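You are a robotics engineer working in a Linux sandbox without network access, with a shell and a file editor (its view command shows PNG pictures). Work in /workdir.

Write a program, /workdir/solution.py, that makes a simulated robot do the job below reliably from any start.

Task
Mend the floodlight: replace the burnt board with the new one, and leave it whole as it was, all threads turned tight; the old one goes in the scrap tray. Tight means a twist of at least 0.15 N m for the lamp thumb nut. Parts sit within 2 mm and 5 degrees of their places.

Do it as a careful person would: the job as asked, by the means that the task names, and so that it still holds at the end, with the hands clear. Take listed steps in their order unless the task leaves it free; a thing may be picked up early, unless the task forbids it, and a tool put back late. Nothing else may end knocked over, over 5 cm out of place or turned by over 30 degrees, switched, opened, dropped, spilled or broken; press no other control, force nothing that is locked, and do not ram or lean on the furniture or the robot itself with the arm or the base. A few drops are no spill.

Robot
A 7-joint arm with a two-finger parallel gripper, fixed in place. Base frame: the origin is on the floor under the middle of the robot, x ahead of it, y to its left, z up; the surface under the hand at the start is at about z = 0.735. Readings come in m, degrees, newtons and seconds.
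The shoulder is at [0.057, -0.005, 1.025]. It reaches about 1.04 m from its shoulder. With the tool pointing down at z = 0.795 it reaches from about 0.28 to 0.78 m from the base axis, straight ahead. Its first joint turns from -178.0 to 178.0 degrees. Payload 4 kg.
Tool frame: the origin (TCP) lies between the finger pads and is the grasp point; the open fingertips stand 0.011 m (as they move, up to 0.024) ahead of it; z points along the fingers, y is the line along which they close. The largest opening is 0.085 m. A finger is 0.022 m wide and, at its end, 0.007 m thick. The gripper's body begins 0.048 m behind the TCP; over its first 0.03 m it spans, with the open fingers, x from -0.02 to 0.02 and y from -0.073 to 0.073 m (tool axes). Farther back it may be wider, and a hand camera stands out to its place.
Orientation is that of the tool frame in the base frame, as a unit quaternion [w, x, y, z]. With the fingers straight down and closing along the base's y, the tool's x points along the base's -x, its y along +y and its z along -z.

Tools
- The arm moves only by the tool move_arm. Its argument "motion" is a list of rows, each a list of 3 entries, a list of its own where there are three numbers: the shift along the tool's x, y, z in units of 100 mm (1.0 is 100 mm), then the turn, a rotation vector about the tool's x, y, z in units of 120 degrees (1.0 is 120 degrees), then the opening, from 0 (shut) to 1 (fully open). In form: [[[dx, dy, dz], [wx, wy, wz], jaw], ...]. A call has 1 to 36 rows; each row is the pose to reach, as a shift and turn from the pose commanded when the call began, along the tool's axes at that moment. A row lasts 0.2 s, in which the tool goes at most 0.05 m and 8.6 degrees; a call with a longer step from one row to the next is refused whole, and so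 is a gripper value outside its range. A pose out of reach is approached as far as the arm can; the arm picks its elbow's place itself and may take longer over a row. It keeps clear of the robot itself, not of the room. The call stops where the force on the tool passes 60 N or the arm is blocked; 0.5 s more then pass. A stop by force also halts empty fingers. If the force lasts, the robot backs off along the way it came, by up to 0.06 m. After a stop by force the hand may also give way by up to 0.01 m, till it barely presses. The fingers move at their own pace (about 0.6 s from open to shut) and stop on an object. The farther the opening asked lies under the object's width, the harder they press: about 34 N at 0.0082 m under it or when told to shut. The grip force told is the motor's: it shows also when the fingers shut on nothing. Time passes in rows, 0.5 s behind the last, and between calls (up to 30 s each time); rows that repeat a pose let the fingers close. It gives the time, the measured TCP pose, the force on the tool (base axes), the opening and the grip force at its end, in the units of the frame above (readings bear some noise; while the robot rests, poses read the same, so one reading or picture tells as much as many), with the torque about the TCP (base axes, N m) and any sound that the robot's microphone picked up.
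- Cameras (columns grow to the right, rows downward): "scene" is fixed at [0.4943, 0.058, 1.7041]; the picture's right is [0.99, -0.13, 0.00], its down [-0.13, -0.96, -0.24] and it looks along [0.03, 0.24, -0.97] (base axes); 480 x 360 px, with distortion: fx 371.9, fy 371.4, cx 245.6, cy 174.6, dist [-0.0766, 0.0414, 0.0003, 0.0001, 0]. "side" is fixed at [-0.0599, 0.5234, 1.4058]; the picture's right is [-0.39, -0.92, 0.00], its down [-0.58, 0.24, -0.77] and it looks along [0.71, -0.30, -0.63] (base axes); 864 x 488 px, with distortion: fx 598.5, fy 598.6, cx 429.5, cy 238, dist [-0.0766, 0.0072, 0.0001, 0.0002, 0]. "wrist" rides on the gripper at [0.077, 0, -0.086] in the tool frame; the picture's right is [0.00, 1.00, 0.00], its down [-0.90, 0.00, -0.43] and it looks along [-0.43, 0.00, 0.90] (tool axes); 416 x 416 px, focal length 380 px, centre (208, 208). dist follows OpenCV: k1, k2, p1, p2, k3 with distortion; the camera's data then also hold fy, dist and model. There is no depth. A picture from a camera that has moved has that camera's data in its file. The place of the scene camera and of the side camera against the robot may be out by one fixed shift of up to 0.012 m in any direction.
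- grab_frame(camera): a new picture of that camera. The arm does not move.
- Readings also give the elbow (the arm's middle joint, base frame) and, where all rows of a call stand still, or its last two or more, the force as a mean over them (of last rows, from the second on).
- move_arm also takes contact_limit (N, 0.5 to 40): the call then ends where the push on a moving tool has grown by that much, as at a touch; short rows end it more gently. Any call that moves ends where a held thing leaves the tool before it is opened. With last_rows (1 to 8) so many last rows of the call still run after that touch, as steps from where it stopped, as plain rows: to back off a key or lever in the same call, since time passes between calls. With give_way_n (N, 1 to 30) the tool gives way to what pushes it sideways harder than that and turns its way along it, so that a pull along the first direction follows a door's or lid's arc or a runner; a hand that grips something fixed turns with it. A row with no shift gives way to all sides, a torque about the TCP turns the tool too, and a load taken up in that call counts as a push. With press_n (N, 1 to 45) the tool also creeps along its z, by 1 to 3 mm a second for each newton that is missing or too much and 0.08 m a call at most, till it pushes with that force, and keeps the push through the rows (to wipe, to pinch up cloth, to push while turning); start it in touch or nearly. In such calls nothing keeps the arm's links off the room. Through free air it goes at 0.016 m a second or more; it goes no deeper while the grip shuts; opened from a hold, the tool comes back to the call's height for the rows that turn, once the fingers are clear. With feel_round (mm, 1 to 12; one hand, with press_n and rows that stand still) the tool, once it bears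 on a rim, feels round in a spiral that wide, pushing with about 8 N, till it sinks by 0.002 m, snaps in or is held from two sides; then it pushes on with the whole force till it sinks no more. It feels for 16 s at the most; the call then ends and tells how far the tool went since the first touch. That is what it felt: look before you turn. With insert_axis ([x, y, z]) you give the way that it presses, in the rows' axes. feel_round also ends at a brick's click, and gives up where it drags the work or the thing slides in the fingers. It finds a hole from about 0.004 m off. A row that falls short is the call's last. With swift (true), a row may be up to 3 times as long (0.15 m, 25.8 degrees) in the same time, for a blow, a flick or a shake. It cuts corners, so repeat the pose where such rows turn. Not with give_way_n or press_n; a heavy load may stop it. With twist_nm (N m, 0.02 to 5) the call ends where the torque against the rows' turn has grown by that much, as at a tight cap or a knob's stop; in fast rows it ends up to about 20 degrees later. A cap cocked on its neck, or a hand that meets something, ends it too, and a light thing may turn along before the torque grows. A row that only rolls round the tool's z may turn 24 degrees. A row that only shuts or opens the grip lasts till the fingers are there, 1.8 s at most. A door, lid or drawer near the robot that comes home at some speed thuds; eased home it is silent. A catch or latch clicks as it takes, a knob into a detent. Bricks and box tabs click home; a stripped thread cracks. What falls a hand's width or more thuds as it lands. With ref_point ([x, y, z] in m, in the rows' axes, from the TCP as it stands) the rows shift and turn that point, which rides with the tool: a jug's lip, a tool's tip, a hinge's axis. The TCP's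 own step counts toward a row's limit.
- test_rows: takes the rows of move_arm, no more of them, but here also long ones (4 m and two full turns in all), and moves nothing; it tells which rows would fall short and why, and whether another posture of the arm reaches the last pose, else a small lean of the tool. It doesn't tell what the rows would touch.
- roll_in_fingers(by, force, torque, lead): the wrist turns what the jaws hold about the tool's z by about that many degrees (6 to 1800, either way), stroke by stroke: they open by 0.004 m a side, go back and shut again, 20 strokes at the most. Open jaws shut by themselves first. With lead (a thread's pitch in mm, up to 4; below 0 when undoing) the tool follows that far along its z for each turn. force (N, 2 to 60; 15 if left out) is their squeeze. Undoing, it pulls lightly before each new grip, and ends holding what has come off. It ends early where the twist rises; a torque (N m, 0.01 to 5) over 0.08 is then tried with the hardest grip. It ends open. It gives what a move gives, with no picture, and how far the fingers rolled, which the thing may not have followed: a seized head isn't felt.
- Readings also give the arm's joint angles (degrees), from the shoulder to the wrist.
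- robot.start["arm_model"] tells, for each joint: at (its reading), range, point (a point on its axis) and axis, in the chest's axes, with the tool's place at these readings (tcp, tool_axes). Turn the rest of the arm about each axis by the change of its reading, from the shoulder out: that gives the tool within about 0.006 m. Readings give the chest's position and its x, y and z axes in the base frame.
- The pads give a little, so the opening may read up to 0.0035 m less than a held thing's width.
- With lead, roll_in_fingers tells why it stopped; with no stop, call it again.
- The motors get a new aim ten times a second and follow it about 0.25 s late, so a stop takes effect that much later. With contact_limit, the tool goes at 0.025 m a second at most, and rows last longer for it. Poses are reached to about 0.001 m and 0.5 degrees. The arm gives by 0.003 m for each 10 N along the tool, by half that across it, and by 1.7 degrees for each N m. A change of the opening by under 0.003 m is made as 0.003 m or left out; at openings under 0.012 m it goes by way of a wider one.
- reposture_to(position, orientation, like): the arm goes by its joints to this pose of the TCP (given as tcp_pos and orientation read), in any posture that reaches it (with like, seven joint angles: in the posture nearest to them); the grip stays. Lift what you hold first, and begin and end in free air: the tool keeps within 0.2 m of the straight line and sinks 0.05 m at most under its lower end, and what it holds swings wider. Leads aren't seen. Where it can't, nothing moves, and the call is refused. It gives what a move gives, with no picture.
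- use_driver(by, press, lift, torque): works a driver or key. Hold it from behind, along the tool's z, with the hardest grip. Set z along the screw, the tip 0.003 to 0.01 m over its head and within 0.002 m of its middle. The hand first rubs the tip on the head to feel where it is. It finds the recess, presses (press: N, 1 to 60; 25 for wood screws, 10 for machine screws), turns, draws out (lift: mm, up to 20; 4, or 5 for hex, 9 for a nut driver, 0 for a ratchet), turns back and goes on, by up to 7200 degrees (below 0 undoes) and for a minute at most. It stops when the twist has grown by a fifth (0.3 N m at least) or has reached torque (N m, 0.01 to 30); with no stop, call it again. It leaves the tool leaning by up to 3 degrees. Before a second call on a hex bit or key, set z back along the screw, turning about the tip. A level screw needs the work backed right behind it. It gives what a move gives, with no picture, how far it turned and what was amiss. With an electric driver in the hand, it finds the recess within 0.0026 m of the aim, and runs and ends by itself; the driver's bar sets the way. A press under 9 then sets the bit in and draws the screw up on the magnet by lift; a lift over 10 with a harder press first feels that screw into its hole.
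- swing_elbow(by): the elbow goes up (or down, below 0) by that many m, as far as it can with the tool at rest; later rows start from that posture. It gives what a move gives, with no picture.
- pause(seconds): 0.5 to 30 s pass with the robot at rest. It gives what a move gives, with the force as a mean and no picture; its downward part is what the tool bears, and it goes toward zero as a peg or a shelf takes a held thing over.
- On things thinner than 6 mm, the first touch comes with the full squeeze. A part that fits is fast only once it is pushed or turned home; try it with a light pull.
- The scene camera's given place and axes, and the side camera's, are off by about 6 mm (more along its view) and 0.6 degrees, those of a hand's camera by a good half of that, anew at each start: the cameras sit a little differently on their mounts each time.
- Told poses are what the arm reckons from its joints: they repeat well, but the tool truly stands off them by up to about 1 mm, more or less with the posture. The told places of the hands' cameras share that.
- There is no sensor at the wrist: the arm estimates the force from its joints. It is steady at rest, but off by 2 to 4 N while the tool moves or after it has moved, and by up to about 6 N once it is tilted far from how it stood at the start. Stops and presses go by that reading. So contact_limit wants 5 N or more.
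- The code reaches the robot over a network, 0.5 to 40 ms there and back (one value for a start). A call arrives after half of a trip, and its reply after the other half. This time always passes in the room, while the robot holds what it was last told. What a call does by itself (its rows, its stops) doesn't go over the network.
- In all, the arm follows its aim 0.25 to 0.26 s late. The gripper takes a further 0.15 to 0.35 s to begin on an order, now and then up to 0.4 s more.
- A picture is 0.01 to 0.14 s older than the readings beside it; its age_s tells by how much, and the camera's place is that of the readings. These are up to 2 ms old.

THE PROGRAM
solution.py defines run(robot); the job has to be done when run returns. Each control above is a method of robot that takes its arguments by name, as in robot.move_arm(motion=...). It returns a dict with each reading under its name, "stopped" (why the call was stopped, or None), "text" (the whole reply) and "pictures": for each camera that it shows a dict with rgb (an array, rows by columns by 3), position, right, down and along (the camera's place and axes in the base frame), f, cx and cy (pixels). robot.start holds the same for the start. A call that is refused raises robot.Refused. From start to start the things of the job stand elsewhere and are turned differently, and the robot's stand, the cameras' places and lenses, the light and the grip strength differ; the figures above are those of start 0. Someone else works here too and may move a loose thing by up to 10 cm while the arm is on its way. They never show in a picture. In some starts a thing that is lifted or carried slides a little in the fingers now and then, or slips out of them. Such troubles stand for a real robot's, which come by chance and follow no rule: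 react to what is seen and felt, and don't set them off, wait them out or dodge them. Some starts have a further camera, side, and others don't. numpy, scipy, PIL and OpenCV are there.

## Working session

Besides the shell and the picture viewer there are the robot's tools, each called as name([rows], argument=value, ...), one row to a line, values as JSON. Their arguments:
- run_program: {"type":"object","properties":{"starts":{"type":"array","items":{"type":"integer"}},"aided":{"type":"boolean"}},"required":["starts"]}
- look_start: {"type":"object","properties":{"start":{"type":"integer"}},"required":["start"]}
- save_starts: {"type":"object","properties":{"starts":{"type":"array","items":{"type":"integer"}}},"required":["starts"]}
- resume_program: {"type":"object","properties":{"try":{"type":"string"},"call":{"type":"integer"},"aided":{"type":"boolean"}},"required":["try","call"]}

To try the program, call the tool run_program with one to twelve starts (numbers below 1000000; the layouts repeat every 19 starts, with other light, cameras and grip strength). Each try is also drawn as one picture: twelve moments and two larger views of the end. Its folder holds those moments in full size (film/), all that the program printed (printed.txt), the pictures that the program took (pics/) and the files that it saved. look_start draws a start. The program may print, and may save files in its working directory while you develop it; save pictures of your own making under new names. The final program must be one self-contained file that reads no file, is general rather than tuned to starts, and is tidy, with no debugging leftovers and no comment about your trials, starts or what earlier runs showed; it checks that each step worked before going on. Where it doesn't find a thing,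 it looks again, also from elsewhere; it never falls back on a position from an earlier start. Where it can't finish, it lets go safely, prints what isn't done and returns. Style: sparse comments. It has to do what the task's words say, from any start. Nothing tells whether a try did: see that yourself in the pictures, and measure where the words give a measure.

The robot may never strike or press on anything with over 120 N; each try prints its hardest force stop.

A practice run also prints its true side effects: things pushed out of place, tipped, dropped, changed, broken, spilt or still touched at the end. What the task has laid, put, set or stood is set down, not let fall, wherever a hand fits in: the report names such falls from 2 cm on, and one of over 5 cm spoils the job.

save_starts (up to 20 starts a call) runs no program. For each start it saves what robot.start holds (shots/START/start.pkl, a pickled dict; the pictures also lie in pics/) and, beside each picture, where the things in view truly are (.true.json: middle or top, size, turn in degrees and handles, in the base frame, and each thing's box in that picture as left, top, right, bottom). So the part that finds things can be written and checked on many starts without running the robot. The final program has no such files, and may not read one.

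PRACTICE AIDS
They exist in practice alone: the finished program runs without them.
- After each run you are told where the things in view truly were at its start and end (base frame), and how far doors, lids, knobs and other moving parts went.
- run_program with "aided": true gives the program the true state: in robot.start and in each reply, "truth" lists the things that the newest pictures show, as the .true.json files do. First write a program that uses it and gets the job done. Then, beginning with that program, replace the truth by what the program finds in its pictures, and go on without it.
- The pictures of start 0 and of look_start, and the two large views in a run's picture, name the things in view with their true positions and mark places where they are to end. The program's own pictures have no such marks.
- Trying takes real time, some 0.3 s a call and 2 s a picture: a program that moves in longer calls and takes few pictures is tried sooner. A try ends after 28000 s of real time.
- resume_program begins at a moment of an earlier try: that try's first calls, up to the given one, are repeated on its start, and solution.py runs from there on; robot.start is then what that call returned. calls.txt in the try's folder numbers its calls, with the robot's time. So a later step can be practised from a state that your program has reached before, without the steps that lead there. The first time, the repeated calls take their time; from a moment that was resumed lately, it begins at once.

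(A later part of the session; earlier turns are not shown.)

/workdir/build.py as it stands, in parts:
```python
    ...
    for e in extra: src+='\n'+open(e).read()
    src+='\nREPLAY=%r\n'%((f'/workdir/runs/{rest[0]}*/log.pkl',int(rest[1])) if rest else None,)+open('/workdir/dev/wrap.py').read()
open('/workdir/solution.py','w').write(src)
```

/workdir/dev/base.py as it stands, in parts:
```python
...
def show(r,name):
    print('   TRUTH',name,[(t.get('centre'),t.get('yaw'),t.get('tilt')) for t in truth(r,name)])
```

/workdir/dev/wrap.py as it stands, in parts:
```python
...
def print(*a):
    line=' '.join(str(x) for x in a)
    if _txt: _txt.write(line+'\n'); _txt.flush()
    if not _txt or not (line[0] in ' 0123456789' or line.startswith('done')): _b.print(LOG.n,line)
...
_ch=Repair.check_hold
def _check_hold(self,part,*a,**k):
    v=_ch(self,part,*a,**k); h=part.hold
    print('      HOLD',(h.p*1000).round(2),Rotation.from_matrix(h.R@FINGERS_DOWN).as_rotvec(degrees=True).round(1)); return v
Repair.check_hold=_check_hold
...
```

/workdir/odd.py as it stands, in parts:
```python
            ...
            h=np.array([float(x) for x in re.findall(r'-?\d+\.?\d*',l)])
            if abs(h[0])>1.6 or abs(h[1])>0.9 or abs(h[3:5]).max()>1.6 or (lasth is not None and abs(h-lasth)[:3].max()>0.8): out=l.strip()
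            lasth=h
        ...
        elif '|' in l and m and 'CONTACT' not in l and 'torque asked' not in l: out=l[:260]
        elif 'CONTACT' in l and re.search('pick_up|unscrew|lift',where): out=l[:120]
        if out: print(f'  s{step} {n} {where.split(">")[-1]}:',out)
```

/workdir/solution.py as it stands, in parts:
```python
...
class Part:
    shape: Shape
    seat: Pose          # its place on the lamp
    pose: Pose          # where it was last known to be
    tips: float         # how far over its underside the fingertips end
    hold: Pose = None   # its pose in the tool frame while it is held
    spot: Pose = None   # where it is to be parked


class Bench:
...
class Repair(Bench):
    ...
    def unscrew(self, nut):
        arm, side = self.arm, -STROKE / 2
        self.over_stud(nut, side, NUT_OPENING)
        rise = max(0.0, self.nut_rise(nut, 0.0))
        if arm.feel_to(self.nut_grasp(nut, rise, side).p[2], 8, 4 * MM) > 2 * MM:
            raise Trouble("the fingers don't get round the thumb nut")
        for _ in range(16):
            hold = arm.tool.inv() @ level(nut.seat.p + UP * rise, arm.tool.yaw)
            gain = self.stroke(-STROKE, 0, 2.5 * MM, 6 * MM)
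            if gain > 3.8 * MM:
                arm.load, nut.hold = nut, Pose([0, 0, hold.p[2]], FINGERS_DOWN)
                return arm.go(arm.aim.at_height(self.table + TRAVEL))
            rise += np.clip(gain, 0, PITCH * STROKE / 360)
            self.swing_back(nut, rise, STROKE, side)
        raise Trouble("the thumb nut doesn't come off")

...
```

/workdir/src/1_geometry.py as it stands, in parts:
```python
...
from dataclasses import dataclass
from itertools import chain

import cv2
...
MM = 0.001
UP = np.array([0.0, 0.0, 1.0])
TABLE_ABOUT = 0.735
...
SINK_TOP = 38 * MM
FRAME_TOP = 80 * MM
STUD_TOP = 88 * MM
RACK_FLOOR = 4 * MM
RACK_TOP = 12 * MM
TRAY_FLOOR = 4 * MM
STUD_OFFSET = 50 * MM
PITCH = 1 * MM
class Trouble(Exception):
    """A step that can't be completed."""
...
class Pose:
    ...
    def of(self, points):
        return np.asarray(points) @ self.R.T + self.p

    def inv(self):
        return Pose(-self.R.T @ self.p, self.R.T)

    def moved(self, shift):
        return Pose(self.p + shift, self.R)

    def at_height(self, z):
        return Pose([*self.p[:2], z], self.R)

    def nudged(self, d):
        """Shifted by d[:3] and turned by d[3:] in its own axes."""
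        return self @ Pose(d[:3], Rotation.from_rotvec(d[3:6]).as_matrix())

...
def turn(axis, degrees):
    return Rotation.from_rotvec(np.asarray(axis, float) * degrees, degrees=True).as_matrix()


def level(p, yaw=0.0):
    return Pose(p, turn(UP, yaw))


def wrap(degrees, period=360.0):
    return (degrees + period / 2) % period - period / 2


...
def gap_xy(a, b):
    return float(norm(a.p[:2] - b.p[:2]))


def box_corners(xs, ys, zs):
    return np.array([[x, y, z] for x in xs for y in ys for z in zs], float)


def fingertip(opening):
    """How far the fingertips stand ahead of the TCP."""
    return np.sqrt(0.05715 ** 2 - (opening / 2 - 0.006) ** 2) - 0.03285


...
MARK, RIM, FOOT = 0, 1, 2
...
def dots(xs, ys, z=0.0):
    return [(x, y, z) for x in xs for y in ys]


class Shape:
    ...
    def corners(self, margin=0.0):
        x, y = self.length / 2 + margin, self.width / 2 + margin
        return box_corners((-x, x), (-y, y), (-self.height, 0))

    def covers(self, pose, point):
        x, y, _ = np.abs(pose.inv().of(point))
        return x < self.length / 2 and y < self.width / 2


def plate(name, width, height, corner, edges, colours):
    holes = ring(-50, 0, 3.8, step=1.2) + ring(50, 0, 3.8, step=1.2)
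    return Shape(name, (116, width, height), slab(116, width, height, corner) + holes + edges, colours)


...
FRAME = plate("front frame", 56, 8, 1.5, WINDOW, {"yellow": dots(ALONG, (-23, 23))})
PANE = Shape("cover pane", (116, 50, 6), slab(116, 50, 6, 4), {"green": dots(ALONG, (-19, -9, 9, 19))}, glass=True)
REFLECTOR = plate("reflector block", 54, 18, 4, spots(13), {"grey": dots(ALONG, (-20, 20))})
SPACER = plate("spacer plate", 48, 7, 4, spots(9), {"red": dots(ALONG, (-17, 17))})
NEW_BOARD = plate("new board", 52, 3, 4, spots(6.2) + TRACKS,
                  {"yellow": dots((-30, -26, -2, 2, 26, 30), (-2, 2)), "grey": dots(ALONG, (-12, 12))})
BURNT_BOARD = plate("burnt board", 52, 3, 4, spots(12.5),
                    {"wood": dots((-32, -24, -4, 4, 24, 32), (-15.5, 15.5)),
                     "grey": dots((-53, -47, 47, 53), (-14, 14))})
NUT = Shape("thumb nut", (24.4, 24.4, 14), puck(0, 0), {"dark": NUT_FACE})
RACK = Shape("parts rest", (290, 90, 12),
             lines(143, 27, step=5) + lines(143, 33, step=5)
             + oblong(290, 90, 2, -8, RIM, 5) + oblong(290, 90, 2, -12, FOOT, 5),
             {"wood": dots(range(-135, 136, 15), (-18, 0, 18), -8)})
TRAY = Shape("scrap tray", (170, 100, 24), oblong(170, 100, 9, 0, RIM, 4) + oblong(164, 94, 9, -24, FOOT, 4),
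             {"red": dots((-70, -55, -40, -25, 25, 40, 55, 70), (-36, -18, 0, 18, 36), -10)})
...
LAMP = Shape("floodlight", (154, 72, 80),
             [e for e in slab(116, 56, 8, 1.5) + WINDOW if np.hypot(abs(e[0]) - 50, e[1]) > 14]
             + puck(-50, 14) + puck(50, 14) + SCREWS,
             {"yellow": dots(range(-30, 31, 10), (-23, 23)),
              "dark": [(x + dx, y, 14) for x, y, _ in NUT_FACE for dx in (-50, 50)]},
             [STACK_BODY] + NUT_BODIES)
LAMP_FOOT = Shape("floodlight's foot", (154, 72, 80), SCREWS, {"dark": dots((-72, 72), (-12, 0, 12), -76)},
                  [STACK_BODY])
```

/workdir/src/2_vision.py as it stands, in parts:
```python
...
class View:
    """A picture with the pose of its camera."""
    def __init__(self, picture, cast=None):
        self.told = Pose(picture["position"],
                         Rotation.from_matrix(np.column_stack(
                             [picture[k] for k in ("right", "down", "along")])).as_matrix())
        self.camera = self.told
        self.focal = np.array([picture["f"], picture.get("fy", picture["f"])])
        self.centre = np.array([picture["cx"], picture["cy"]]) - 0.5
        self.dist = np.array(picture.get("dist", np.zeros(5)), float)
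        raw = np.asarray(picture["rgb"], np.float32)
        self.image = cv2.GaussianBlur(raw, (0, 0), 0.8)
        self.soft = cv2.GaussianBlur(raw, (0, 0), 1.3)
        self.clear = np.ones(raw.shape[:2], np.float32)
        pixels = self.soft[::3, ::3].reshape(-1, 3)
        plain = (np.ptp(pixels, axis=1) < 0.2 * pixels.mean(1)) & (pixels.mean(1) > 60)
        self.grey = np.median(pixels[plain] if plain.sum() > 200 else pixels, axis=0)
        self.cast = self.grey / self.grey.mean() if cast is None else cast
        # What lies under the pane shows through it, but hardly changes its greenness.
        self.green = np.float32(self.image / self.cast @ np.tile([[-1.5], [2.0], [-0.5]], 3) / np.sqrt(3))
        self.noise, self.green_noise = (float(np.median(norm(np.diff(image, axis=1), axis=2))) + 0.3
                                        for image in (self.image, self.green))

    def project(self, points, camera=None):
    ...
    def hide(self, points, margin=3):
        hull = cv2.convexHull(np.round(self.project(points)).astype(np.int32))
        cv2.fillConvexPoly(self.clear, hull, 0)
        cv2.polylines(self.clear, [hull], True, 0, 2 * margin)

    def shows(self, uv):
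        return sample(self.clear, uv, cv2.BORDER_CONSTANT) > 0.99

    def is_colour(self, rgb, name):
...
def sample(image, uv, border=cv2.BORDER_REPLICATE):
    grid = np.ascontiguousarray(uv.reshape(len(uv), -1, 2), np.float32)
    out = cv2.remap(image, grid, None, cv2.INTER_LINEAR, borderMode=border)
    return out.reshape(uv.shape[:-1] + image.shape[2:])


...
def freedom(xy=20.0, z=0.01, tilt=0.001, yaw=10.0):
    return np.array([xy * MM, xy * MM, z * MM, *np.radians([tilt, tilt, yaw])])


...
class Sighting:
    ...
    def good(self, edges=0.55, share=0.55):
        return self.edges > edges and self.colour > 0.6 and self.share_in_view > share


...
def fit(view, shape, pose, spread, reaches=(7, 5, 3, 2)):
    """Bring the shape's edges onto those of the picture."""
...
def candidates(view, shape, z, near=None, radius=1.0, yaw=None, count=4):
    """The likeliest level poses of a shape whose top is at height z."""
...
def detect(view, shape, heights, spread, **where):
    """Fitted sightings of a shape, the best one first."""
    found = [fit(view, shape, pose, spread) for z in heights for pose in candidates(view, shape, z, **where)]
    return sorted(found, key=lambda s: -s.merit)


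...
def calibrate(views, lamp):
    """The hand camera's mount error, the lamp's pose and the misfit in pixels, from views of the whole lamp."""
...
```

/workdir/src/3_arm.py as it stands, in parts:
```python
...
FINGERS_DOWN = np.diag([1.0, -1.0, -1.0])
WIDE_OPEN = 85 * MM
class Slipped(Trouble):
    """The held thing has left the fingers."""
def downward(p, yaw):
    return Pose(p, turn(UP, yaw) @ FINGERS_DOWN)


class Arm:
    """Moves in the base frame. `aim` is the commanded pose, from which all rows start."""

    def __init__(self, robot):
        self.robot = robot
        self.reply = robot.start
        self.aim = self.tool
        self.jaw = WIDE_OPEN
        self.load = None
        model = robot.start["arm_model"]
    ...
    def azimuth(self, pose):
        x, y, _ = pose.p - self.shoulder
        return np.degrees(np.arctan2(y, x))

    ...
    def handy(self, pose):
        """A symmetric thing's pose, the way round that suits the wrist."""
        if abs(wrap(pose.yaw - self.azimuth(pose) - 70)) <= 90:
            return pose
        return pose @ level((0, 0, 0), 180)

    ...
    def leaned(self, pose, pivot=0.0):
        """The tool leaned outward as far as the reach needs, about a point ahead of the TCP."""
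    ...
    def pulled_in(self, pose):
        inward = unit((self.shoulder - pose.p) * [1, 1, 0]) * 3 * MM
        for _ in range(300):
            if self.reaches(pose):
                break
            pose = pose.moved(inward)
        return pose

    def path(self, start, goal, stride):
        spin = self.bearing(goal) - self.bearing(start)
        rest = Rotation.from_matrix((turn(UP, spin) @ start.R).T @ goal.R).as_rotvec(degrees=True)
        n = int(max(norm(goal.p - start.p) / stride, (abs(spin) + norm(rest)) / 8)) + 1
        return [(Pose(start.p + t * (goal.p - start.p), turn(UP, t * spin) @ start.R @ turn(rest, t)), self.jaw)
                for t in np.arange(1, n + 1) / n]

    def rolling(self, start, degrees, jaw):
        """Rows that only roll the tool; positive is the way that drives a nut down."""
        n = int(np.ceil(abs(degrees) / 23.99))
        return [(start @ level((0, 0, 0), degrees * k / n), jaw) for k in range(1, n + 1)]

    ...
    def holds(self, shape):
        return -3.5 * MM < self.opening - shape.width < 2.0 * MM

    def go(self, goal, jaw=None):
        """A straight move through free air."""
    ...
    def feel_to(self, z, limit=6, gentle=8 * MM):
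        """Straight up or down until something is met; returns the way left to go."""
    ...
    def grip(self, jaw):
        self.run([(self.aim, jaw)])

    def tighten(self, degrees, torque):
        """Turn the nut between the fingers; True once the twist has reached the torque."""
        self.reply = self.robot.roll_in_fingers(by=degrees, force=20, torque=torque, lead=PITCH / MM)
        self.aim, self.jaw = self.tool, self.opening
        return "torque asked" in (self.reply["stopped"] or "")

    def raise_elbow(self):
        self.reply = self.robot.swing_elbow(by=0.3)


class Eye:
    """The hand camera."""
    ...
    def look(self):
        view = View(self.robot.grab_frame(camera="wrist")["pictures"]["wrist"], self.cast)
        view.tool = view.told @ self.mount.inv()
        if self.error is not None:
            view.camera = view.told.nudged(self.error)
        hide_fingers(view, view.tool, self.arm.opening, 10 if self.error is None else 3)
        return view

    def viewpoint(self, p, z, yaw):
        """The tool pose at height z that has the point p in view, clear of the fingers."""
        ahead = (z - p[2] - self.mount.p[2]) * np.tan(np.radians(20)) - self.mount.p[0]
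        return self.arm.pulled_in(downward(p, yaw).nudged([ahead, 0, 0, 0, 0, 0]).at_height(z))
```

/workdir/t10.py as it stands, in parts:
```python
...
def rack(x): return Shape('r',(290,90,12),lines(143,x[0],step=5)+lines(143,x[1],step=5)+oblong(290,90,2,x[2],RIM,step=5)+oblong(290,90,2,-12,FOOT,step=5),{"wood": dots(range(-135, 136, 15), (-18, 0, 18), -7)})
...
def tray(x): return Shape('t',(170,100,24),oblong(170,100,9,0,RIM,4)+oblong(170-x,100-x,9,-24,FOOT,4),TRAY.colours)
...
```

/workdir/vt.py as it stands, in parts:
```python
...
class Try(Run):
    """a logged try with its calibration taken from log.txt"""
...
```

```bash
cd /workdir && cp -r src src_009 && python3 - <<'E'
s=open('src/2_vision.py').read()
s=s.replace('''        self.green = np.float32(self.image / self.cast @ np.tile([[-1.5], [2.0], [-0.5]], 3) / np.sqrt(3))
''','''        green = np.float32(self.image / self.cast @ [-0.87, 1.16, -0.29])
        self.green = np.dstack([np.maximum(green, 0.3 * green - 2)] * 3)
''')
open('src/2_vision.py','w').write(s)

s=open('src/3_arm.py').read()
s=s.replace('''class Arm:
''','''def hand_points(opening):
    """Points on the undersides of the fingers, the gripper's body and the camera, in the tool frame."""
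    outline = ((11, 0, 0), (11, 4, 0), (11, 7.5, 0), (12, 12, 12), (13, 17, 25), (14, 22, 33), (19, 27, 40), (19, 32, 45))
    fingers = [(x, side * (opening / 2 / MM + y), fingertip(opening) / MM - z)
               for side in (-1, 1) for half, y, z in outline for x in np.linspace(-half, half, 6)]
    body = dots(range(-20, 21, 8), range(-66, 67, 6), -62) + dots(range(-38, 101, 6), range(-36, 37, 6), -72)
    return np.array(fingers + body) * MM


class Arm:
''')
open('src/3_arm.py','w').write(s)
E
cat > src/4_job.py <<'E'
# ---------------------------------------------------------------- the bench

TRAVEL = 135 * MM
OVERVIEW = 250 * MM
CELL = 2 * MM
LOOSE = freedom(z=10, tilt=6)


@dataclass(eq=False)
class Part:
    shape: Shape
    seat: Pose          # its place on the lamp
    pose: Pose          # where it was last known to be
    tips: float         # how far over its underside the fingertips end
    hold: Pose = None   # its pose in the tool frame while it is held
    spot: Pose = None   # where it is to be parked

    @property
    def seated(self):
        return norm(self.pose.p - self.seat.p) < 2.5 * MM and self.pose.tilt < 3

    @property
    def on_studs(self):
        rise = self.pose.p[2] - self.seat.p[2]
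        return gap_xy(self.pose, self.seat) < 5 * MM and rise > -4 * MM

    @property
    def parked(self):
        return gap_xy(self.pose, self.spot) < 10 * MM and self.pose.tilt < 4


class Bench:
    """Finds the things on the table and remembers where they are."""

    def __init__(self, robot):
        self.robot = robot
        self.arm = Arm(robot)
        self.eye = Eye(robot, self.arm)
        self.table = TABLE_ABOUT
        self.lamp = self.rack = self.tray = None
        self.parts = []
        self.grid = np.stack(np.meshgrid(*[np.arange(-0.32, 0.32, CELL)] * 2, [-FRAME_TOP]), -1)[:, :, 0]
        self.bare = np.zeros(self.grid.shape[:2], np.uint8)

    def rise(self):
        arm = self.arm
        if arm.aim.p[2] < self.table + TRAVEL - 5 * MM:
            arm.go(arm.aim.at_height(self.table + TRAVEL))

    def travel(self, goal, jaw=None):
        """Up, across above everything on the bench, and down by feel; False if something is in the way."""
        arm, safe = self.arm, self.table + TRAVEL
        if goal.p[2] > safe - 5 * MM:
            self.rise()
            arm.go(goal, jaw)
            return True
        near = gap_xy(arm.aim, goal) < 6 * MM and abs(wrap(goal.yaw - arm.aim.yaw)) < 6
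        if not near:
            self.rise()
        if not near or arm.aim.p[2] > goal.p[2] + 6 * MM:
            arm.go(goal.at_height(arm.aim.p[2] if near else safe), jaw)
            if arm.feel_to(goal.p[2], 8, 0):
                return False
        if gap_xy(arm.aim, goal) > 1 * MM or abs(arm.aim.p[2] - goal.p[2]) > 1 * MM:
            arm.go(goal, jaw)
        return True

    def look_at(self, p, height, yaw):
        """A view of the place p; past the held part, if there is one."""
        load = self.arm.load
        if load:
            p = level(p, yaw).of([0, 0.11 * np.sign(wrap(self.arm.azimuth(Pose(p)) - yaw + 180)), 0])
        self.travel(self.eye.viewpoint(p, self.table + height, yaw), None if load else WIDE_OPEN)
        view = self.eye.look()
        if load:
            view.hide((view.tool @ load.hold).of(load.shape.corners(1 * MM)))
        return view

    def looks_around(self, guess):
        """Views of the guessed place from several sides, then of the rest of the bench."""
        bench = [self.lamp.of([x, y, -FRAME_TOP]) for x, y in ((0.17, 0), (0, 0.12), (-0.17, 0), (0, -0.05))]
        sides = (70, -20, -110)
        places = [(guess.p, side) for side in sides if guess] + [(p, side) for side in sides for p in bench]
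        for p, side in places:
            yield self.look_at(p, OVERVIEW, self.arm.azimuth(Pose(p)) + side)

    def find_lamp(self):
        arm, top = self.arm, self.table + FRAME_TOP
        home = arm.aim
        guesses = [s for picture in self.robot.start["pictures"].values()
                   for s in detect(View(picture), LAMP, [top], freedom(z=5))]
        for side in (130, 75, 20, -35, -90, -145, None):
            guesses = sorted((s for s in guesses if s.edges > 0.6 and s.share_in_view > 0.4), key=lambda s: -s.edges)
            for guess in guesses[:3]:
                pose = arm.handy(guess.pose.at_height(top))
                arm.go(self.eye.viewpoint(pose.p, max(home.p[2], self.table + 0.32), pose.yaw))
                view = self.eye.look()
                for seen in detect(view, LAMP, [top], freedom(z=5), near=pose.p, radius=0.12)[:1]:
                    if seen.good(0.68):
                        self.lamp = arm.handy(seen.pose.at_height(top))
                        self.eye.cast = view.cast
                        return
            if side is not None:
                arm.go(downward(home.p, arm.azimuth(home) + side))
                fixed = View(self.robot.grab_frame(camera="scene")["pictures"]["scene"])
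                guesses = [s for view in (self.eye.look(), fixed) for s in detect(view, LAMP, [top], freedom(z=5))]
        raise Trouble("the floodlight can't be found")

    def measure_lamp(self):
        """Views from three sides tell the lamp's place and the camera's error; a touch tells the height."""
        arm, views = self.arm, []
        for height, forward, sides in ((OVERVIEW, 40 * MM, (0, -90, -180)), (TRAVEL, 0, (-180, -90, 0))):
            for side in sides:
                over = self.lamp.of([0, 0 if side == -90 else forward, height - FRAME_TOP])
                arm.go(arm.pulled_in(downward(over, self.lamp.yaw + side)))
                views.append(self.eye.look())
        _, lamp, _ = calibrate(views, self.lamp)
        opening = 40 * MM
        touch = downward(lamp.p + UP * fingertip(opening), lamp.yaw)
        arm.go(touch.moved(UP * 22 * MM), opening)
        if not arm.feel_to(touch.p[2] - 10 * MM, gentle=18 * MM):
            raise Trouble("the floodlight's frame isn't where it was seen")
        top = arm.tool.p[2] - fingertip(arm.opening)
        self.table = top - FRAME_TOP
        self.rise()
        self.eye.error, lamp, residual = calibrate(views, lamp.at_height(top))
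        if residual > 1.2:
            raise Trouble("the views of the floodlight don't agree")
        self.lamp = level(lamp.at_height(top).p, lamp.yaw)
        return views[:3]

    def find_tray(self, views):
        for view in views:
            for seen in detect(view, TRAY, [self.table + TRAY.height], freedom())[:1]:
                if seen.good(0.72) or seen.good(0.9, 0.42):
                    self.tray = self.arm.handy(seen.pose)
                    return
        raise Trouble("the scrap tray can't be found")

    def find_rack(self, view, board):
        """The parts rest that the new board lies across; its long edges leave it free to slide in a fit."""
        top = self.table + RACK.height
        view.hide(board.of(NEW_BOARD.corners(1 * MM)))
        axes = [board.at_height(top) @ level((0, 0, 0), 90)] + candidates(view, RACK, top, count=1)
        seen = max((fit(view, RACK, axis @ level((x * MM, 0, 0)), freedom(), (9, 7, 5, 3, 2))
                    for axis in axes for x in range(-120, 121, 15)),
                   key=lambda s: s.edges * s.share_in_view * s.colour)
        if seen.good(0.75, 0.4):
            self.rack = seen.pose

    def ground(self, pose):
        """What lies under a place: the height that carries a plate, and the height of the floor."""
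        for thing, shape, rest, floor in ((self.tray, TRAY, TRAY_FLOOR, TRAY_FLOOR),
                                          (self.rack, RACK, RACK_TOP, RACK_FLOOR)):
            if thing and shape.covers(thing, pose.p):
                return self.table + rest, self.table + floor
        return self.table, self.table

    def sight(self, part, view, radius=0.13):
        """Bring the part's pose up to date from this view; False if it doesn't show."""
        shape = part.shape
        found = [fit(view, shape, part.pose, LOOSE)]
        if not (found[0].good(0.72) and norm(found[0].pose.p - part.pose.p) < 6 * MM):
            found += detect(view, shape, [self.table + shape.height + z for z in (0, RACK_TOP)], LOOSE,
                            near=part.pose.p, radius=radius, count=3)
            found += detect(view, shape, [part.seat.p[2], self.table + STUD_TOP + shape.height], LOOSE,
                            near=self.lamp.p, radius=0.05, count=2)
        twins = [other.pose for other in self.parts if other is not part and other.shape is shape]
        found = [s for s in found if s.good() and all(gap_xy(s.pose, twin) > 12 * MM for twin in twins)]
        if not found:
            return False
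        pose = max(found, key=lambda s: s.merit).pose
        levels = [z + shape.height for z in (*self.ground(pose), self.table, self.table + RACK_TOP)]
        for z in [part.seat.p[2]] * (gap_xy(pose, part.seat) < 5 * MM) + levels:
            if pose.tilt < (12 if shape.round else 3) and abs(pose.p[2] - z) < 5 * MM:
                along_ray = pose.p + (pose.p - view.camera.p) * (z - pose.p[2]) / (pose.p[2] - view.camera.p[2])
                pose = fit(view, shape, level(along_ray, pose.yaw), freedom(), (4, 3, 2)).pose
                break
        period = 1 if shape.round else 180
        part.pose = pose @ level((0, 0, 0), period * round((part.pose.yaw - pose.yaw) / period))
        return True

    def locate(self, part):
        """Look for the part where it last was, and then all round."""
        near = self.look_at(part.pose.p, TRAVEL, self.arm.handy(part.pose).yaw)
        if not (self.sight(part, near, 0.2) or any(self.sight(part, view, 1.0) for view in self.looks_around(part.pose))):
            raise Trouble(f"the {part.shape.name} can't be found")

    def overlap(self, points, but):
        """How deep the points reach into the things on the bench, taken as upright boxes."""
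        boxes = [(self.lamp, 0, 0, 77, 36, 6), (self.lamp, 0, 0, 60, 30, 38)]
        for side in (-1, 1):
            boxes += [(self.lamp, 50 * side, 0, 3, 3, 88),
                      (self.tray, 83 * side, 0, 2, 50, 24), (self.tray, 0, 48 * side, 85, 2, 24),
                      (self.rack, 0, 30 * side, 145, 3, 12)]
        boxes = [(pose, np.array(sizes) * MM) for pose, *sizes in boxes if pose]
        boxes += [(part.pose, [0, 0, part.shape.length / 2, part.shape.width / 2, part.pose.p[2] - self.table])
                  for part in self.parts if part is not but]
        depth = 0.0
        for pose, (x, y, half_x, half_y, height) in boxes:
            inside = [half_x + 1 * MM, half_y + 1 * MM] - np.abs(pose.inv().of(points)[:, :2] - [x, y])
            depth = max(depth, np.minimum(inside.min(1), self.table + height - points[:, 2]).max())
        return depth

    def map_table(self, view):
        """Mark the bare table round the lamp, on a grid in the lamp's axes."""
        uv = view.project(self.lamp.of(self.grid))
        image = sample(view.soft, uv)
        shade = np.log(cv2.GaussianBlur(image.mean(2), (0, 0), 1) + 5)
        slope = np.hypot(*[cv2.Sobel(shade, cv2.CV_32F, *d) / 8 for d in ((1, 0), (0, 1))])
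        plain = view.shows(uv) & view.is_colour(image, "grey") & (slope < 0.022)
        square = np.ones((3, 3), np.uint8)
        _, regions = cv2.connectedComponents(cv2.erode(plain.astype(np.uint8), square), connectivity=4)
        counts = np.bincount(regions[(np.abs(self.grid[..., :2]) < [0.11, 0.09]).all(-1)])
        self.bare |= cv2.dilate(np.uint8(np.isin(regions, 1 + np.flatnonzero(counts[1:] > 150))), square)

    def is_bare(self, points):
        cells = (self.lamp.inv().of(points) - self.grid[0, 0])[:, :2] / CELL
        return sample(self.bare, cells, cv2.BORDER_CONSTANT).all()

    def table_spot(self, part):
        """A bare place near the lamp, on the robot's side if it can be, with room for the hand."""
        shape, world = part.shape, self.lamp.of(self.grid)
        x, y = self.grid[..., 0], self.grid[..., 1] * np.sign(self.lamp.inv().of(self.arm.shoulder)[1])
        distance = norm((world - self.arm.shoulder)[..., :2], axis=-1)
        for view in chain([None], self.looks_around(None)):
            if view:
                self.map_table(view)
            bare = self.bare.copy()
            for other in self.parts:
                for pose in filter(None, (other.pose if other is not part else None, other.spot)):
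                    bare[other.shape.covers(pose, world, 6 * MM)] = 0
            for margin, side in ((26 * MM, y), (17 * MM, y), (17 * MM, np.abs(y)), (12 * MM, np.abs(y))):
                half = np.array([shape.width / 2 + margin, shape.length / 2 + margin / 2])
                free = cv2.erode(bare, np.ones(2 * (half / CELL).astype(int) + 1, np.uint8), borderValue=0) > 0
                free &= (side > 80 * MM + shape.width / 2) | (np.abs(x) > 0.19) & (side > 0)
                free &= (distance > 0.26) & (distance < 0.68)
                if free.any():
                    best = np.where(free, np.hypot(x, y) + 0.6 * distance, np.inf).argmin()
                    return level(world.reshape(-1, 3)[best] + UP * shape.height, self.lamp.yaw)
        raise Trouble(f"there is no free place for the {shape.name}")

    def rack_spots(self, board):
        """Places on the parts rest that leave room for the fingers beside the new board."""
        if self.rack is None:
            return []
        way = np.sign(self.rack.inv().of(board.p)[0])
        spots = [self.arm.handy(self.rack @ level((way * x * MM, 0, 0), 90)) for x in (-117, -44, 29)]
        return [s for s in spots if gap_xy(s, board) > 70 * MM and self.arm.reaches(downward(s.p + UP * 60 * MM, 0))]


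# ---------------------------------------------------------------- the job

STROKE = 288
NUT_OPENING = 34 * MM
NUT_LIGHT_GRIP = 21.5 * MM
TIGHT = 0.3
NUDGES = np.array([(0, 0), (0, 0), (1.2, 0), (-1.2, 0), (0, 1.2), (0, -1.2), (2.2, 0), (-2.2, 0)]) * MM


@dataclass
class Grasp:
    tool: Pose
    opening: float
    overlap: float
    cost: float


class Repair(Bench):
    def survey(self):
        self.find_lamp()
        views = self.measure_lamp()
        seat, plates = self.lamp.at_height(self.table + SINK_TOP), []
        for shape, tips in ((BURNT_BOARD, -3), (SPACER, 1.8), (REFLECTOR, 4), (PANE, 1.8), (FRAME, 1.5)):
            seat = seat.moved(UP * shape.height)
            plates.append(Part(shape, seat, seat, tips * MM))
        self.burnt, *self.covers = plates
        seats = [self.lamp.nudged([x, 0, NUT.height, 0, 0, 0]) for x in (STUD_OFFSET, -STUD_OFFSET)]
        self.nuts = [Part(NUT, seat, seat, 2 * MM) for seat in seats]
        self.board = Part(NEW_BOARD, self.burnt.seat, self.lamp, self.burnt.tips)
        self.parts = plates + self.nuts + [self.board]

        self.find_tray(chain(views, self.looks_around(None)))
        if not any(self.sight(self.board, view, 1.0) for view in chain(views[:0:-1], self.looks_around(None))):
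            raise Trouble("the new board can't be found")
        between = (2 * self.board.pose.p + self.lamp.at_height(self.table).p) / 3
        views.append(self.look_at(between, OVERVIEW, self.board.pose.yaw))
        self.sight(self.board, views[-1])
        self.find_rack(views[-1], self.board.pose)
        for view in views:
            self.map_table(view)

        spacer, reflector, pane, frame = self.covers
        self.board.spot, spots = self.board.pose, self.rack_spots(self.board.pose)
        for part in [reflector, pane, spacer, frame] + self.nuts:
            part.spot = spots.pop(0).moved(UP * part.shape.height) if spots else self.table_spot(part)

    # ---- picking up

    def best_grasp(self, part, pose, failed=()):
        """The way of gripping a part at `pose` that has most room; across its middle, if it can be."""
        shape, arm = part.shape, self.arm
        tip, floor = fingertip(shape.width), min(self.ground(pose)[1], pose.p[2] - shape.height)
        if shape.round:
            ways = [(spin, 0, lift) for spin in range(-180, 180, 15) for lift in (0, 7)]
        else:
            ways = [(spin, along, 0) for spin in (0, 180) for along in (0, 20, -20, 40, -40)]
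        grasps = []
        for spin, along, lift in ways:
            tool = pose @ downward([along * MM, 0, part.tips + lift * MM - shape.height + tip], spin)
            side = wrap(tool.yaw - arm.azimuth(tool))
            if abs(side) > 165:
                continue
            tool = arm.leaned(tool.moved(UP * 45 * MM), tip).moved(-UP * 45 * MM)
            tool = self.clear_of_floor(tool, shape, floor)
            tried = sum(gap_xy(tool, other) < 6 * MM and abs(wrap(tool.yaw - other.yaw)) < 25 for other in failed)
            for play in (9, 5):
                opening = shape.width + play * MM
                overlap = 0.0 if part.seated else self.overlap(tool.of(hand_points(opening)), part)
                cost = (20 * overlap / MM + 0.3 * abs(along) + lift - play + 5 * tried ** 2
                        + abs(wrap(tool.yaw - self.lamp.yaw)) / 90 + abs(wrap(tool.yaw - arm.aim.yaw)) / 200)
                grasps.append(Grasp(tool, opening, overlap, cost))
        return min(grasps, key=lambda g: g.cost)

    def clear_of_floor(self, tool, shape, floor):
        half = shape.width / 2 + 4 * MM
        lowest = tool.of(box_corners((-11 * MM, 11 * MM), (-half, half), [fingertip(shape.width)]))[:, 2].min()
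        return tool.moved(UP * max(0.0, floor + 0.3 * MM - lowest))

    def drag_clear(self, part):
        """Draw a plate that the hand can't get round to a freer place, with the fingertips on it."""
        arm, shape, opening = self.arm, part.shape, 21 * MM
        hand, tip = hand_points(opening), fingertip(opening)
        outline = part.pose.of(shape.points[shape.roles == RIM])
        tools = [downward(part.pose.p + UP * tip, part.pose.yaw + spin) for spin in (-90, 90, -60, 60, -120, 120)]
        tool = min(tools, key=lambda t: self.overlap(t.of(hand), part) / MM + (abs(wrap(t.yaw - arm.azimuth(t))) > 165))
        ahead = np.degrees(np.arctan2(*(part.pose.p - self.lamp.p)[1::-1]))
        shifts = [turn(UP, ahead + a)[:, 0] * d * MM for d in (30, 45, 60, 80) for a in (0, 30, -30, 60, -60, 90, -90)]
        for shift in shifts:
            swept = np.vstack([outline + t * shift for t in (0.5, 0.75, 1)]) - UP * (shape.height - 1 * MM)
            if self.overlap(swept, part) < 1 * MM and not self.best_grasp(part, part.pose.moved(0.7 * shift)).overlap:
                if self.is_bare(part.pose.moved(shift).p[None]):
                    break
        else:
            shift = shifts[0]
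        if self.travel(tool.moved(UP * 15 * MM), opening):
            on_top = arm.feel_to(self.ground(part.pose)[1] + tip + 1.5 * MM, 6, 25 * MM)
            start = arm.aim.moved(-UP * 2 * MM * bool(on_top))
            arm.run([(start, opening)] + arm.path(start, start.moved(shift), 4 * MM))
        self.rise()
        self.locate(part)

    def pick_up(self, part):
        arm, shape, failed = self.arm, part.shape, []
        for _ in range(10):
            expected = part.seat if part.seated else part.pose
            grasp = self.best_grasp(part, expected, failed)
            if grasp.overlap > 1 * MM and not shape.round and part.pose.p[2] < self.table + SINK_TOP:
                self.drag_clear(part)
                continue
            hover = max(part.pose.p[2] + 15 * MM, self.table + 38 * MM) + fingertip(grasp.opening)
            self.travel(grasp.tool.at_height(hover), grasp.opening)
            if not self.sight(part, self.eye.look()):
                self.locate(part)
                continue
            shift = (expected if part.seated else part.pose).p - expected.p
            if norm(shift) > 4 * MM or abs(wrap(part.pose.yaw - expected.yaw)) > 3:
                continue
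            spin = 0.0 if part.seated else wrap(part.pose.yaw - expected.yaw)
            tool = Pose(grasp.tool.p + shift, turn(UP, spin) @ grasp.tool.R)
            arm.go(tool.at_height(arm.aim.p[2]), grasp.opening)
            if arm.feel_to(tool.p[2], 8, 4 * MM) < 1.5 * MM:
                seen = fit(self.eye.look(), shape, part.pose, freedom(z=1, tilt=1))
                if seen.good(0.45, 0.4) and gap_xy(seen.pose, part.pose) < 3 * MM:
                    arm.grip(0)
                    if arm.holds(shape):
                        return self.lift(part, seen.pose, grasp.opening)
                    arm.grip(grasp.opening)
            failed.append(tool)
            arm.go(arm.aim.at_height(hover))
        raise Trouble(f"the {shape.name} can't be gripped")

    def lift(self, part, pose, opening):
        arm = self.arm
        if part.shape.round:
            pose = pose @ level((0, 0, 0), arm.tool.yaw - pose.yaw)
        hold = arm.tool.inv() @ pose
        arm.load, part.hold = part, hold.moved([0, -hold.p[1], 0])
        if pose.p[2] > self.table + SINK_TOP:
            if arm.feel_to(self.table + TRAVEL, 18, 0) > 10 * MM:
                arm.feel_to(arm.aim.p[2] - 60 * MM, 6, 0)
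                self.release(part)
                raise Slipped(f"the {part.shape.name} jams on the studs")
        else:
            arm.go(arm.aim.moved(UP * 20 * MM))
            self.rise()

    def check_hold(self, part):
        """Measure how the part sits in the fingers; returns the view, with the part masked."""
        view, shape = self.eye.look(), part.shape
        start, reaches = view.tool @ part.hold, (10, 6, 4, 2)
        spread = np.array([8 * MM, 2 * MM, 3 * MM, *np.radians([3, 8, 3])])
        seen = fit(view, shape, start, spread, reaches)
        if not seen.good(0.72):
            tries = [start.nudged([x * MM, 0, z * MM, 0, np.radians(a), 0])
                     for x in (-10, -5, 0, 5, 10) for z in (0, -3) for a in (-21, -14, -7, 0, 7, 14, 21)]
            seen = max([seen] + [fit(view, shape, t, spread, reaches) for t in tries], key=lambda s: s.merit)
        change = start.inv() @ seen.pose
        if shape.round and abs(change.p[2]) < 1.5 * MM and change.tilt < 4:
            seen = fit(view, shape, start, freedom(xy=5, z=0.3, yaw=0.001), reaches)
        if seen.good(0.45, 0.4):
            part.hold = view.tool.inv() @ seen.pose
        view.hide((view.tool @ part.hold).of(shape.corners(1 * MM)))
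        return view

    def regrip_if_askew(self, part):
        off, lean = (2.5 * MM, 4) if part.shape.round else (14 * MM, 12)
        if abs(part.hold.p[0]) > off or part.hold.tilt > lean:
            self.park(part)
            raise Slipped(f"the {part.shape.name} sat askew in the fingers")

    # ---- setting down

    def release(self, part):
        arm = self.arm
        arm.load = None
        part.pose = arm.tool @ part.hold
        arm.grip(part.shape.width + 8 * MM)
        self.rise()

    def over(self, part, spot):
        """Carry the held part above a spot and see how it sits."""
        self.travel((spot @ part.hold.inv()).at_height(self.table + TRAVEL))
        return self.check_hold(part)

    def set_down(self, part, spot):
        """Lower the held part onto a spot and let go; False if something is in the way."""
        arm = self.arm
        goal = self.clear_of_floor(spot @ part.hold.inv(), part.shape, self.ground(spot)[1])
        if (not self.travel(arm.leaned(goal.moved(UP * 35 * MM)))
                or arm.feel_to(goal.p[2] - 5 * MM, 6, 10 * MM) > 11 * MM):
            self.rise()
            return False
        self.release(part)
        part.pose = spot
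        return True

    def park(self, part):
        for _ in range(4):
            self.over(part, part.spot)
            if self.set_down(part, part.spot):
                return
            part.spot = self.table_spot(part)
        raise Trouble(f"the {part.shape.name} can't be set down")

    def carry(self, part, deliver, arrived):
        """Take a part and deliver it, again and again till it is seen to have arrived."""
        for _ in range(6):
            try:
                (self.unscrew if part.shape.round and part.on_studs else self.pick_up)(part)
                deliver(part)
            except Slipped as slip:
                print(f"Looking again: {slip}.")
                self.arm.load = None
                self.arm.grip(part.shape.width + 8 * MM)
                self.rise()
            if not self.sight(part, self.eye.look(), 0.3):
                part.pose = level(self.arm.tool.at_height(self.table + part.shape.height).p, part.pose.yaw)
                self.locate(part)
            if arrived(part):
                return
        raise Trouble(f"the {part.shape.name} doesn't get to its place")

    # ---- the old board

    def in_tray(self, part):
        def masked(view):
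            view.hide(part.pose.of(part.shape.corners()), 1)
            return view

        self.find_tray(map(masked, self.looks_around(self.tray)))
        inside = TRAY.covers(self.tray, part.pose.of(part.shape.corners())).all()
        return inside and part.pose.p[2] < self.table + TRAY_FLOOR + part.shape.height + 4 * MM

    def scrap(self, part):
        for _ in range(4):
            part.spot = self.tray.at_height(self.table + TRAY_FLOOR + part.shape.height)
            seen = fit(self.over(part, part.spot), TRAY, self.tray, freedom(xy=3, yaw=2))
            if (seen.edges > 0.5 or seen.share_in_view < 0.08) and self.set_down(part, part.spot):
                return
            self.find_tray(self.looks_around(self.tray))
        raise Trouble("the burnt board can't be laid in the scrap tray")

    # ---- plates onto the studs

    def seat_as_seen(self, part, view):
        """The part's seat, corrected by where this view shows the lamp's foot."""
        seen = fit(view, LAMP_FOOT, self.lamp, freedom(xy=0.7, yaw=0.01), (4, 3, 2))
        if seen.edges > 0.7 and gap_xy(seen.pose, self.lamp) < 2 * MM:
            return part.seat.moved((seen.pose.p - self.lamp.p) * [1, 1, 0])
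        return part.seat

    def stack(self, part):
        arm = self.arm
        on_tips = self.table + STUD_TOP + part.shape.height - part.seat.p[2]
        for nudge in NUDGES:
            view = self.over(part, part.seat)
            self.regrip_if_askew(part)
            home = self.seat_as_seen(part, view).nudged([*nudge, 0, 0, 0, 0]) @ part.hold.inv()
            arm.go(home.moved(UP * (on_tips + 5 * MM)))
            if not arm.feel_to(home.p[2] + on_tips - 7 * MM, 6, 10 * MM):
                self.check_hold(part)
                if (arm.tool @ part.hold).tilt < 3.5:
                    home = part.seat @ part.hold.inv()
                    if arm.feel_to(home.p[2] - 3 * MM, 7, 7 * MM) < 7 * MM:
                        return self.release(part)
            arm.feel_to(self.table + TRAVEL, 18, 0)
        raise Trouble(f"the {part.shape.name} doesn't go over the studs")

    # ---- nuts

    def nut_grasp(self, nut, rise, side):
        z = nut.seat.p[2] - NUT.height + rise + nut.tips + fingertip(NUT.width)
        return downward(nut.seat.at_height(z).p, self.arm.azimuth(nut.seat) + side)

    def nut_rise(self, nut, guess):
        """How far over its seat a nut on the stud is seen to be."""
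        view = self.eye.look()
        seen = max((fit(view, NUT, nut.seat.moved(UP * (guess + dz * MM)), freedom(xy=0.15, z=5))
                    for dz in (0, -3, 3)), key=lambda s: s.merit)
        if not seen.good(0.4, 0.4):
            raise Slipped("the thumb nut isn't on its stud")
        nut.pose = seen.pose
        return seen.pose.p[2] - nut.seat.p[2]

    def stroke(self, degrees, jaw, bias, pull=0.0):
        """Grip, turn under a light push or pull, and then tug; returns how far the hand rose."""
        arm = self.arm
        before, start = arm.tool.p[2], arm.aim.moved(UP * bias)
        rows = [(arm.aim, jaw), (start, jaw)] + arm.rolling(start, degrees, jaw)
        if pull:
            rows += [(rows[-1][0].at_height(before + pull), jaw)] * 2
        if not arm.run(rows) or not arm.holds(NUT):
            raise Slipped("the thumb nut wasn't turned")
        return arm.tool.p[2] - before

    def swing_back(self, nut, rise, degrees, side):
        """Let go of the nut and turn the open hand back."""
        arm = self.arm
        relaxed = arm.aim.at_height(arm.tool.p[2])
        start = self.nut_grasp(nut, rise, side) @ level((0, 0, 0), -degrees)
        arm.run([(relaxed, arm.jaw), (relaxed, NUT_OPENING), (start, NUT_OPENING)]
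                + arm.rolling(start, degrees, NUT_OPENING))

    def over_stud(self, nut, side, jaw=None):
        """Above the stud, with the elbow placed for long strokes."""
        arm = self.arm
        self.travel(self.nut_grasp(nut, 0, 0).at_height(self.table + TRAVEL), jaw)
        arm.raise_elbow()
        arm.run(arm.rolling(arm.aim, -side, arm.jaw))

    def unscrew(self, nut):
        arm, side = self.arm, -STROKE / 2
        self.over_stud(nut, side, NUT_OPENING)
        rise = max(0.0, self.nut_rise(nut, nut.pose.p[2] - nut.seat.p[2]))
        if arm.feel_to(self.nut_grasp(nut, rise, side).p[2], 8, 4 * MM) > 2 * MM:
            raise Slipped("the fingers didn't get round the thumb nut")
        for _ in range(16):
            depth = arm.tool.p[2] - nut.seat.p[2] - rise
            gain = self.stroke(-STROKE, 0, 2.5 * MM, 6 * MM)
            if gain > 3.8 * MM:
                arm.load, nut.hold = nut, Pose([0, 0, depth], FINGERS_DOWN)
                return self.rise()
            rise += np.clip(gain, 0, PITCH * STROKE / 360)
            self.swing_back(nut, rise, STROKE, side)
        raise Trouble("the thumb nut doesn't come off")

    def start_thread(self, nut):
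        """Set the held nut on the stud and turn it till it can't be pulled off."""
        arm, side = self.arm, STROKE / 2
        landing = nut.seat.p[2] + 6 * MM
        self.over_stud(nut, side)
        for nudge in NUDGES:
            view = self.check_hold(nut)
            self.regrip_if_askew(nut)
            target = level(self.seat_as_seen(nut, view).at_height(landing).p, arm.azimuth(nut.seat) + side)
            home = target.nudged([*nudge, 0, 0, 0, 0]) @ Pose(nut.hold.p, FINGERS_DOWN).inv()
            arm.go(home.moved(UP * 7 * MM))
            arm.feel_to(home.p[2] - 4 * MM, 6, 9 * MM)
            landed = arm.tool.p[2] - home.p[2]
            gain = self.stroke(STROKE, 0, -1.8 * MM, 4 * MM)
            if gain < 1 * MM:
                arm.load = None
                return 6 * MM + landed + gain
            self.rise()
            arm.run(arm.rolling(arm.aim, -STROKE, 0))
        raise Trouble("the thumb nut doesn't catch its thread")

    def screw_on(self, nut):
        arm, side = self.arm, STROKE / 2
        rise = self.start_thread(nut)
        for count in range(14):
            self.swing_back(nut, rise, -STROKE, side)
            before, rise = rise, self.nut_rise(nut, rise)
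            self.stroke(STROKE, NUT_LIGHT_GRIP, -0.5 * MM)
            if rise < 0.5 * MM or count and rise < 2.5 * MM and before - rise < -0.5 * MM:
                break
            rise -= PITCH * STROKE / 360
        self.swing_back(nut, max(0.0, rise), -STROKE / 2, 0)
        for torque in [TIGHT] * 2 + [0.75 * TIGHT] * 4:
            if arm.tighten(400, torque):
                break
        else:
            raise Trouble("the thumb nut doesn't get tight")
        self.nut_rise(nut, 0.0)
        arm.go(self.nut_grasp(nut, 0, 0).at_height(self.table + TRAVEL), NUT_OPENING)
        nut.tight = True

    # ---- all in order

    def steps(self):
        def moves(words, parts, deliver, arrived):
            return [(words.format(part.shape.name), partial(self.carry, part, deliver, arrived)) for part in parts]

        yield "find the things", self.survey
        yield from moves("take off the {}", self.nuts + self.covers[::-1], self.park, lambda part: part.parked)
        yield from moves("lay the {} in the scrap tray", [self.burnt], self.scrap, self.in_tray)
        yield from moves("put on the {}", [self.board] + self.covers, self.stack, lambda part: part.seated)
        yield from moves("screw the {} tight", self.nuts, self.screw_on, lambda nut: nut.seated and nut.tight)

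    def withdraw(self):
        """Set down what is still held and take the hand away."""
        arm = self.arm
        if arm.load and not self.set_down(arm.load, arm.load.spot):
            arm.feel_to(self.table, 6, 0)
        arm.load = None
        arm.grip(min(WIDE_OPEN, arm.opening + 8 * MM))
        self.rise()
        arm.go(arm.pulled_in(arm.aim.at_height(self.table + OVERVIEW)))


def run(robot):
    job = Repair(robot)
    try:
        for name, step in job.steps():
            step()
            print("done:", name)
        print("The floodlight is mended.")
    except (Trouble, robot.Refused) as trouble:
        print(f"Not done, from this step on: {name} ({trouble}).")
    try:
        job.withdraw()
    except (Trouble, robot.Refused) as trouble:
        print(f"The hand may not be clear: {trouble}.")
E
python3 - <<'E'
s=open('/workdir/src/4_job.py').read()
s=s.replace("    spot: Pose = None   # where it is to be parked\n","    spot: Pose = None   # where it is to be parked\n    tight: bool = False\n")
s=s.replace("        places = [(guess.p, side) for side in sides if guess]","        places = [(guess.p, side) for side in sides if guess is not None]")
s=s.replace("        arm, side = self.arm, -STROKE / 2\n        self.over_stud(nut, side, NUT_OPENING)","        arm, side = self.arm, -STROKE / 2\n        nut.tight = False\n        self.over_stud(nut, side, NUT_OPENING)")
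open('/workdir/src/4_job.py','w').write(s)
s=open('/workdir/src/1_geometry.py').read()
s=s.replace("from itertools import chain\n","from functools import partial\nfrom itertools import chain\n")
old=s[s.index("    def covers(self"):s.index("def plate(")]
s=s.replace(old,'''    def covers(self, pose, points, margin=0.0):
        return (np.abs(pose.inv().of(points)[..., :2]) < [self.length / 2 + margin, self.width / 2 + margin]).all(-1)


''')
open('/workdir/src/1_geometry.py','w').write(s)
s=open('/workdir/dev/wrap.py').read()
s=s.replace("    v=_ch(self,part,*a,**k); h=part.hold\n","    b=part.hold; v=_ch(self,part,*a,**k); h=part.hold\n")
s=s.replace(".round(1)); return v",".round(1),'was',(b.p*1000).round(2),Rotation.from_matrix(b.R@FINGERS_DOWN).as_rotvec(degrees=True).round(1)); return v")
open('/workdir/dev/wrap.py','w').write(s)
s=open('/workdir/odd.py').read()
s=s.replace("if abs(h[0])>1.6 or abs(h[1])>0.9 or abs(h[3:5]).max()>1.6 or (lasth is not None and abs(h-lasth)[:3].max()>0.8): out=l.strip()","d_=h[:6]-h[6:12]\n            if abs(d_[:3]).max()>1.2 or abs(d_[3:5]).max()>1.5: out=l.strip()")
s=s.replace("        elif 'CONTACT' in l and re.search('pick_up|unscrew|lift',where)","        elif 'CONTACT' in l and re.search('pick_up|unscrew|lift|travel|drag',where)")
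s=s.replace("        if out: print(","        if m and re.search('(stack|start_thread)>go',where):\n            if (step,'g') in seen: out='RETRY '+l[:100]\n            seen.add((step,'g'))\n        if out: print(")
open('/workdir/odd.py','w').write(s)
E
cat > t17.py <<'E'
from vt import *
class Fake: pass
for name in ('009_start2','009_start6'):
    T=Try(name); rb=Fake(); rb.start=T.log[0][2]; J=Repair(rb)
    J.lamp=T.lamp; J.table=T.lamp.p[2]-FRAME_TOP
    views=[T.view(n) for n in T.pics[1:4]]
    J.find_lamp=lambda:None; J.measure_lamp=lambda:list(views)
    n=[n for n in T.pics if T.log[n][3].endswith('survey>look_at')][0]; J.look_at=lambda *a:T.view(n)
    J.survey()
    for p in J.parts: print(p.shape.name,p.spot and (J.lamp.inv().of(p.spot.p)*1000).round())
    for p in J.covers+J.nuts: p.pose=p.spot
    for p in [J.board]+J.covers+J.nuts:
        t=time.time(); g=J.best_grasp(p,p.pose); print(p.shape.name,(p.pose.inv().of(g.tool.p)*1000).round(1),round(g.tool.yaw),g.opening,g.overlap,round(time.time()-t,2))
        if p is not J.nuts[1]: p.pose=p.seat
    p.pose=level([.381,.2637,.749],0) if name=='009_start2' else J.lamp.nudged([0,.052,-.066,0,0,0]); g=J.best_grasp(p,p.pose); print((p.pose.inv().of(g.tool.p)*1000).round(1),round(g.tool.yaw),g.opening,g.overlap)
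    f=J.covers[-1]
    for y in (75,85,90,95,100):
        f.pose=J.lamp.nudged([0,y*MM,-.072,0,0,0]); p.pose=p.spot; g=J.best_grasp(f,f.pose); print(y,(f.pose.inv().of(g.tool.p)*1000).round(1),round(g.tool.yaw),g.opening,g.overlap)
E
python3 t17.py
```

```text
burnt board None
spacer plate [151. -65. -61.]
reflector block [177.  79. -50.]
cover pane [164.   7. -62.]
front frame [  2. 114. -72.]
thumb nut [  2. 186. -66.]
thumb nut [-86.  94. -66.]
new board [ 139. -134.  -65.]
new board [ 0.   0.  14.7] 125 0.061000000000000006 0.0 0.03
spacer plate [ 0.   0.  16.2] 125 0.057 0.0 0.02
reflector block [0.  0.  6.3] 125 0.063 0.0 0.02
cover pane [-0.  -0.  16.8] 125 0.059000000000000004 0.0 0.02
front frame [ 0.   0.  13.4] 135 0.065 0.0 0.02
thumb nut [ 0.  0. 12.] 135 0.0334 0.0 0.11
thumb nut [ 0.  0. 12.] 135 0.0334 0.0 0.11
[ 0.  0. 12.] 60 0.0334 0.0
75 [ 0.   0.  13.4] 135 0.061 0.015499999999999934
85 [ 0.   0.  13.4] 135 0.061 0.005499999999999981
90 [ 0.   0.  13.4] 135 0.061 0.0004999999999999762
95 [ 0.   0.  13.4] 135 0.065 0.0
100 [ 0.   0.  13.4] 135 0.065 0.0
burnt board None
spacer plate [127. -30. -61.]
reflector block [170. 109. -50.]
cover pane [149.  40. -62.]
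front frame [ -6. 116. -72.]
thumb nut [-96.  94. -66.]
thumb nut [-96. 152. -66.]
new board [ 105. -103.  -65.]
new board [ 0.  -0.  14.7] 118 0.061000000000000006 0.0 0.04
spacer plate [-0.   0.  16.2] 118 0.057 0.0 0.04
reflector block [0.  0.  6.3] 118 0.063 0.0 0.04
cover pane [ 0.   0.  16.8] 118 0.059000000000000004 0.0 0.04
front frame [ 0.   0.  13.4] 135 0.065 0.0 0.04
thumb nut [ 0.  0. 12.] 135 0.0334 0.0 0.18
thumb nut [ 0.  0. 12.] 135 0.0334 0.0 0.17
[ 0.  0. 12.] 45 0.0334 0.0
75 [ 0.   0.  13.4] 135 0.061 0.015499999999999934
85 [ 0.   0.  13.4] 135 0.061 0.005500000000000036
90 [ 0.   0.  13.4] 135 0.061 0.0005000000000000317
95 [ 0.   0.  13.4] 135 0.065 0.0
100 [ 0.   0.  13.4] 135 0.065 0.0
```

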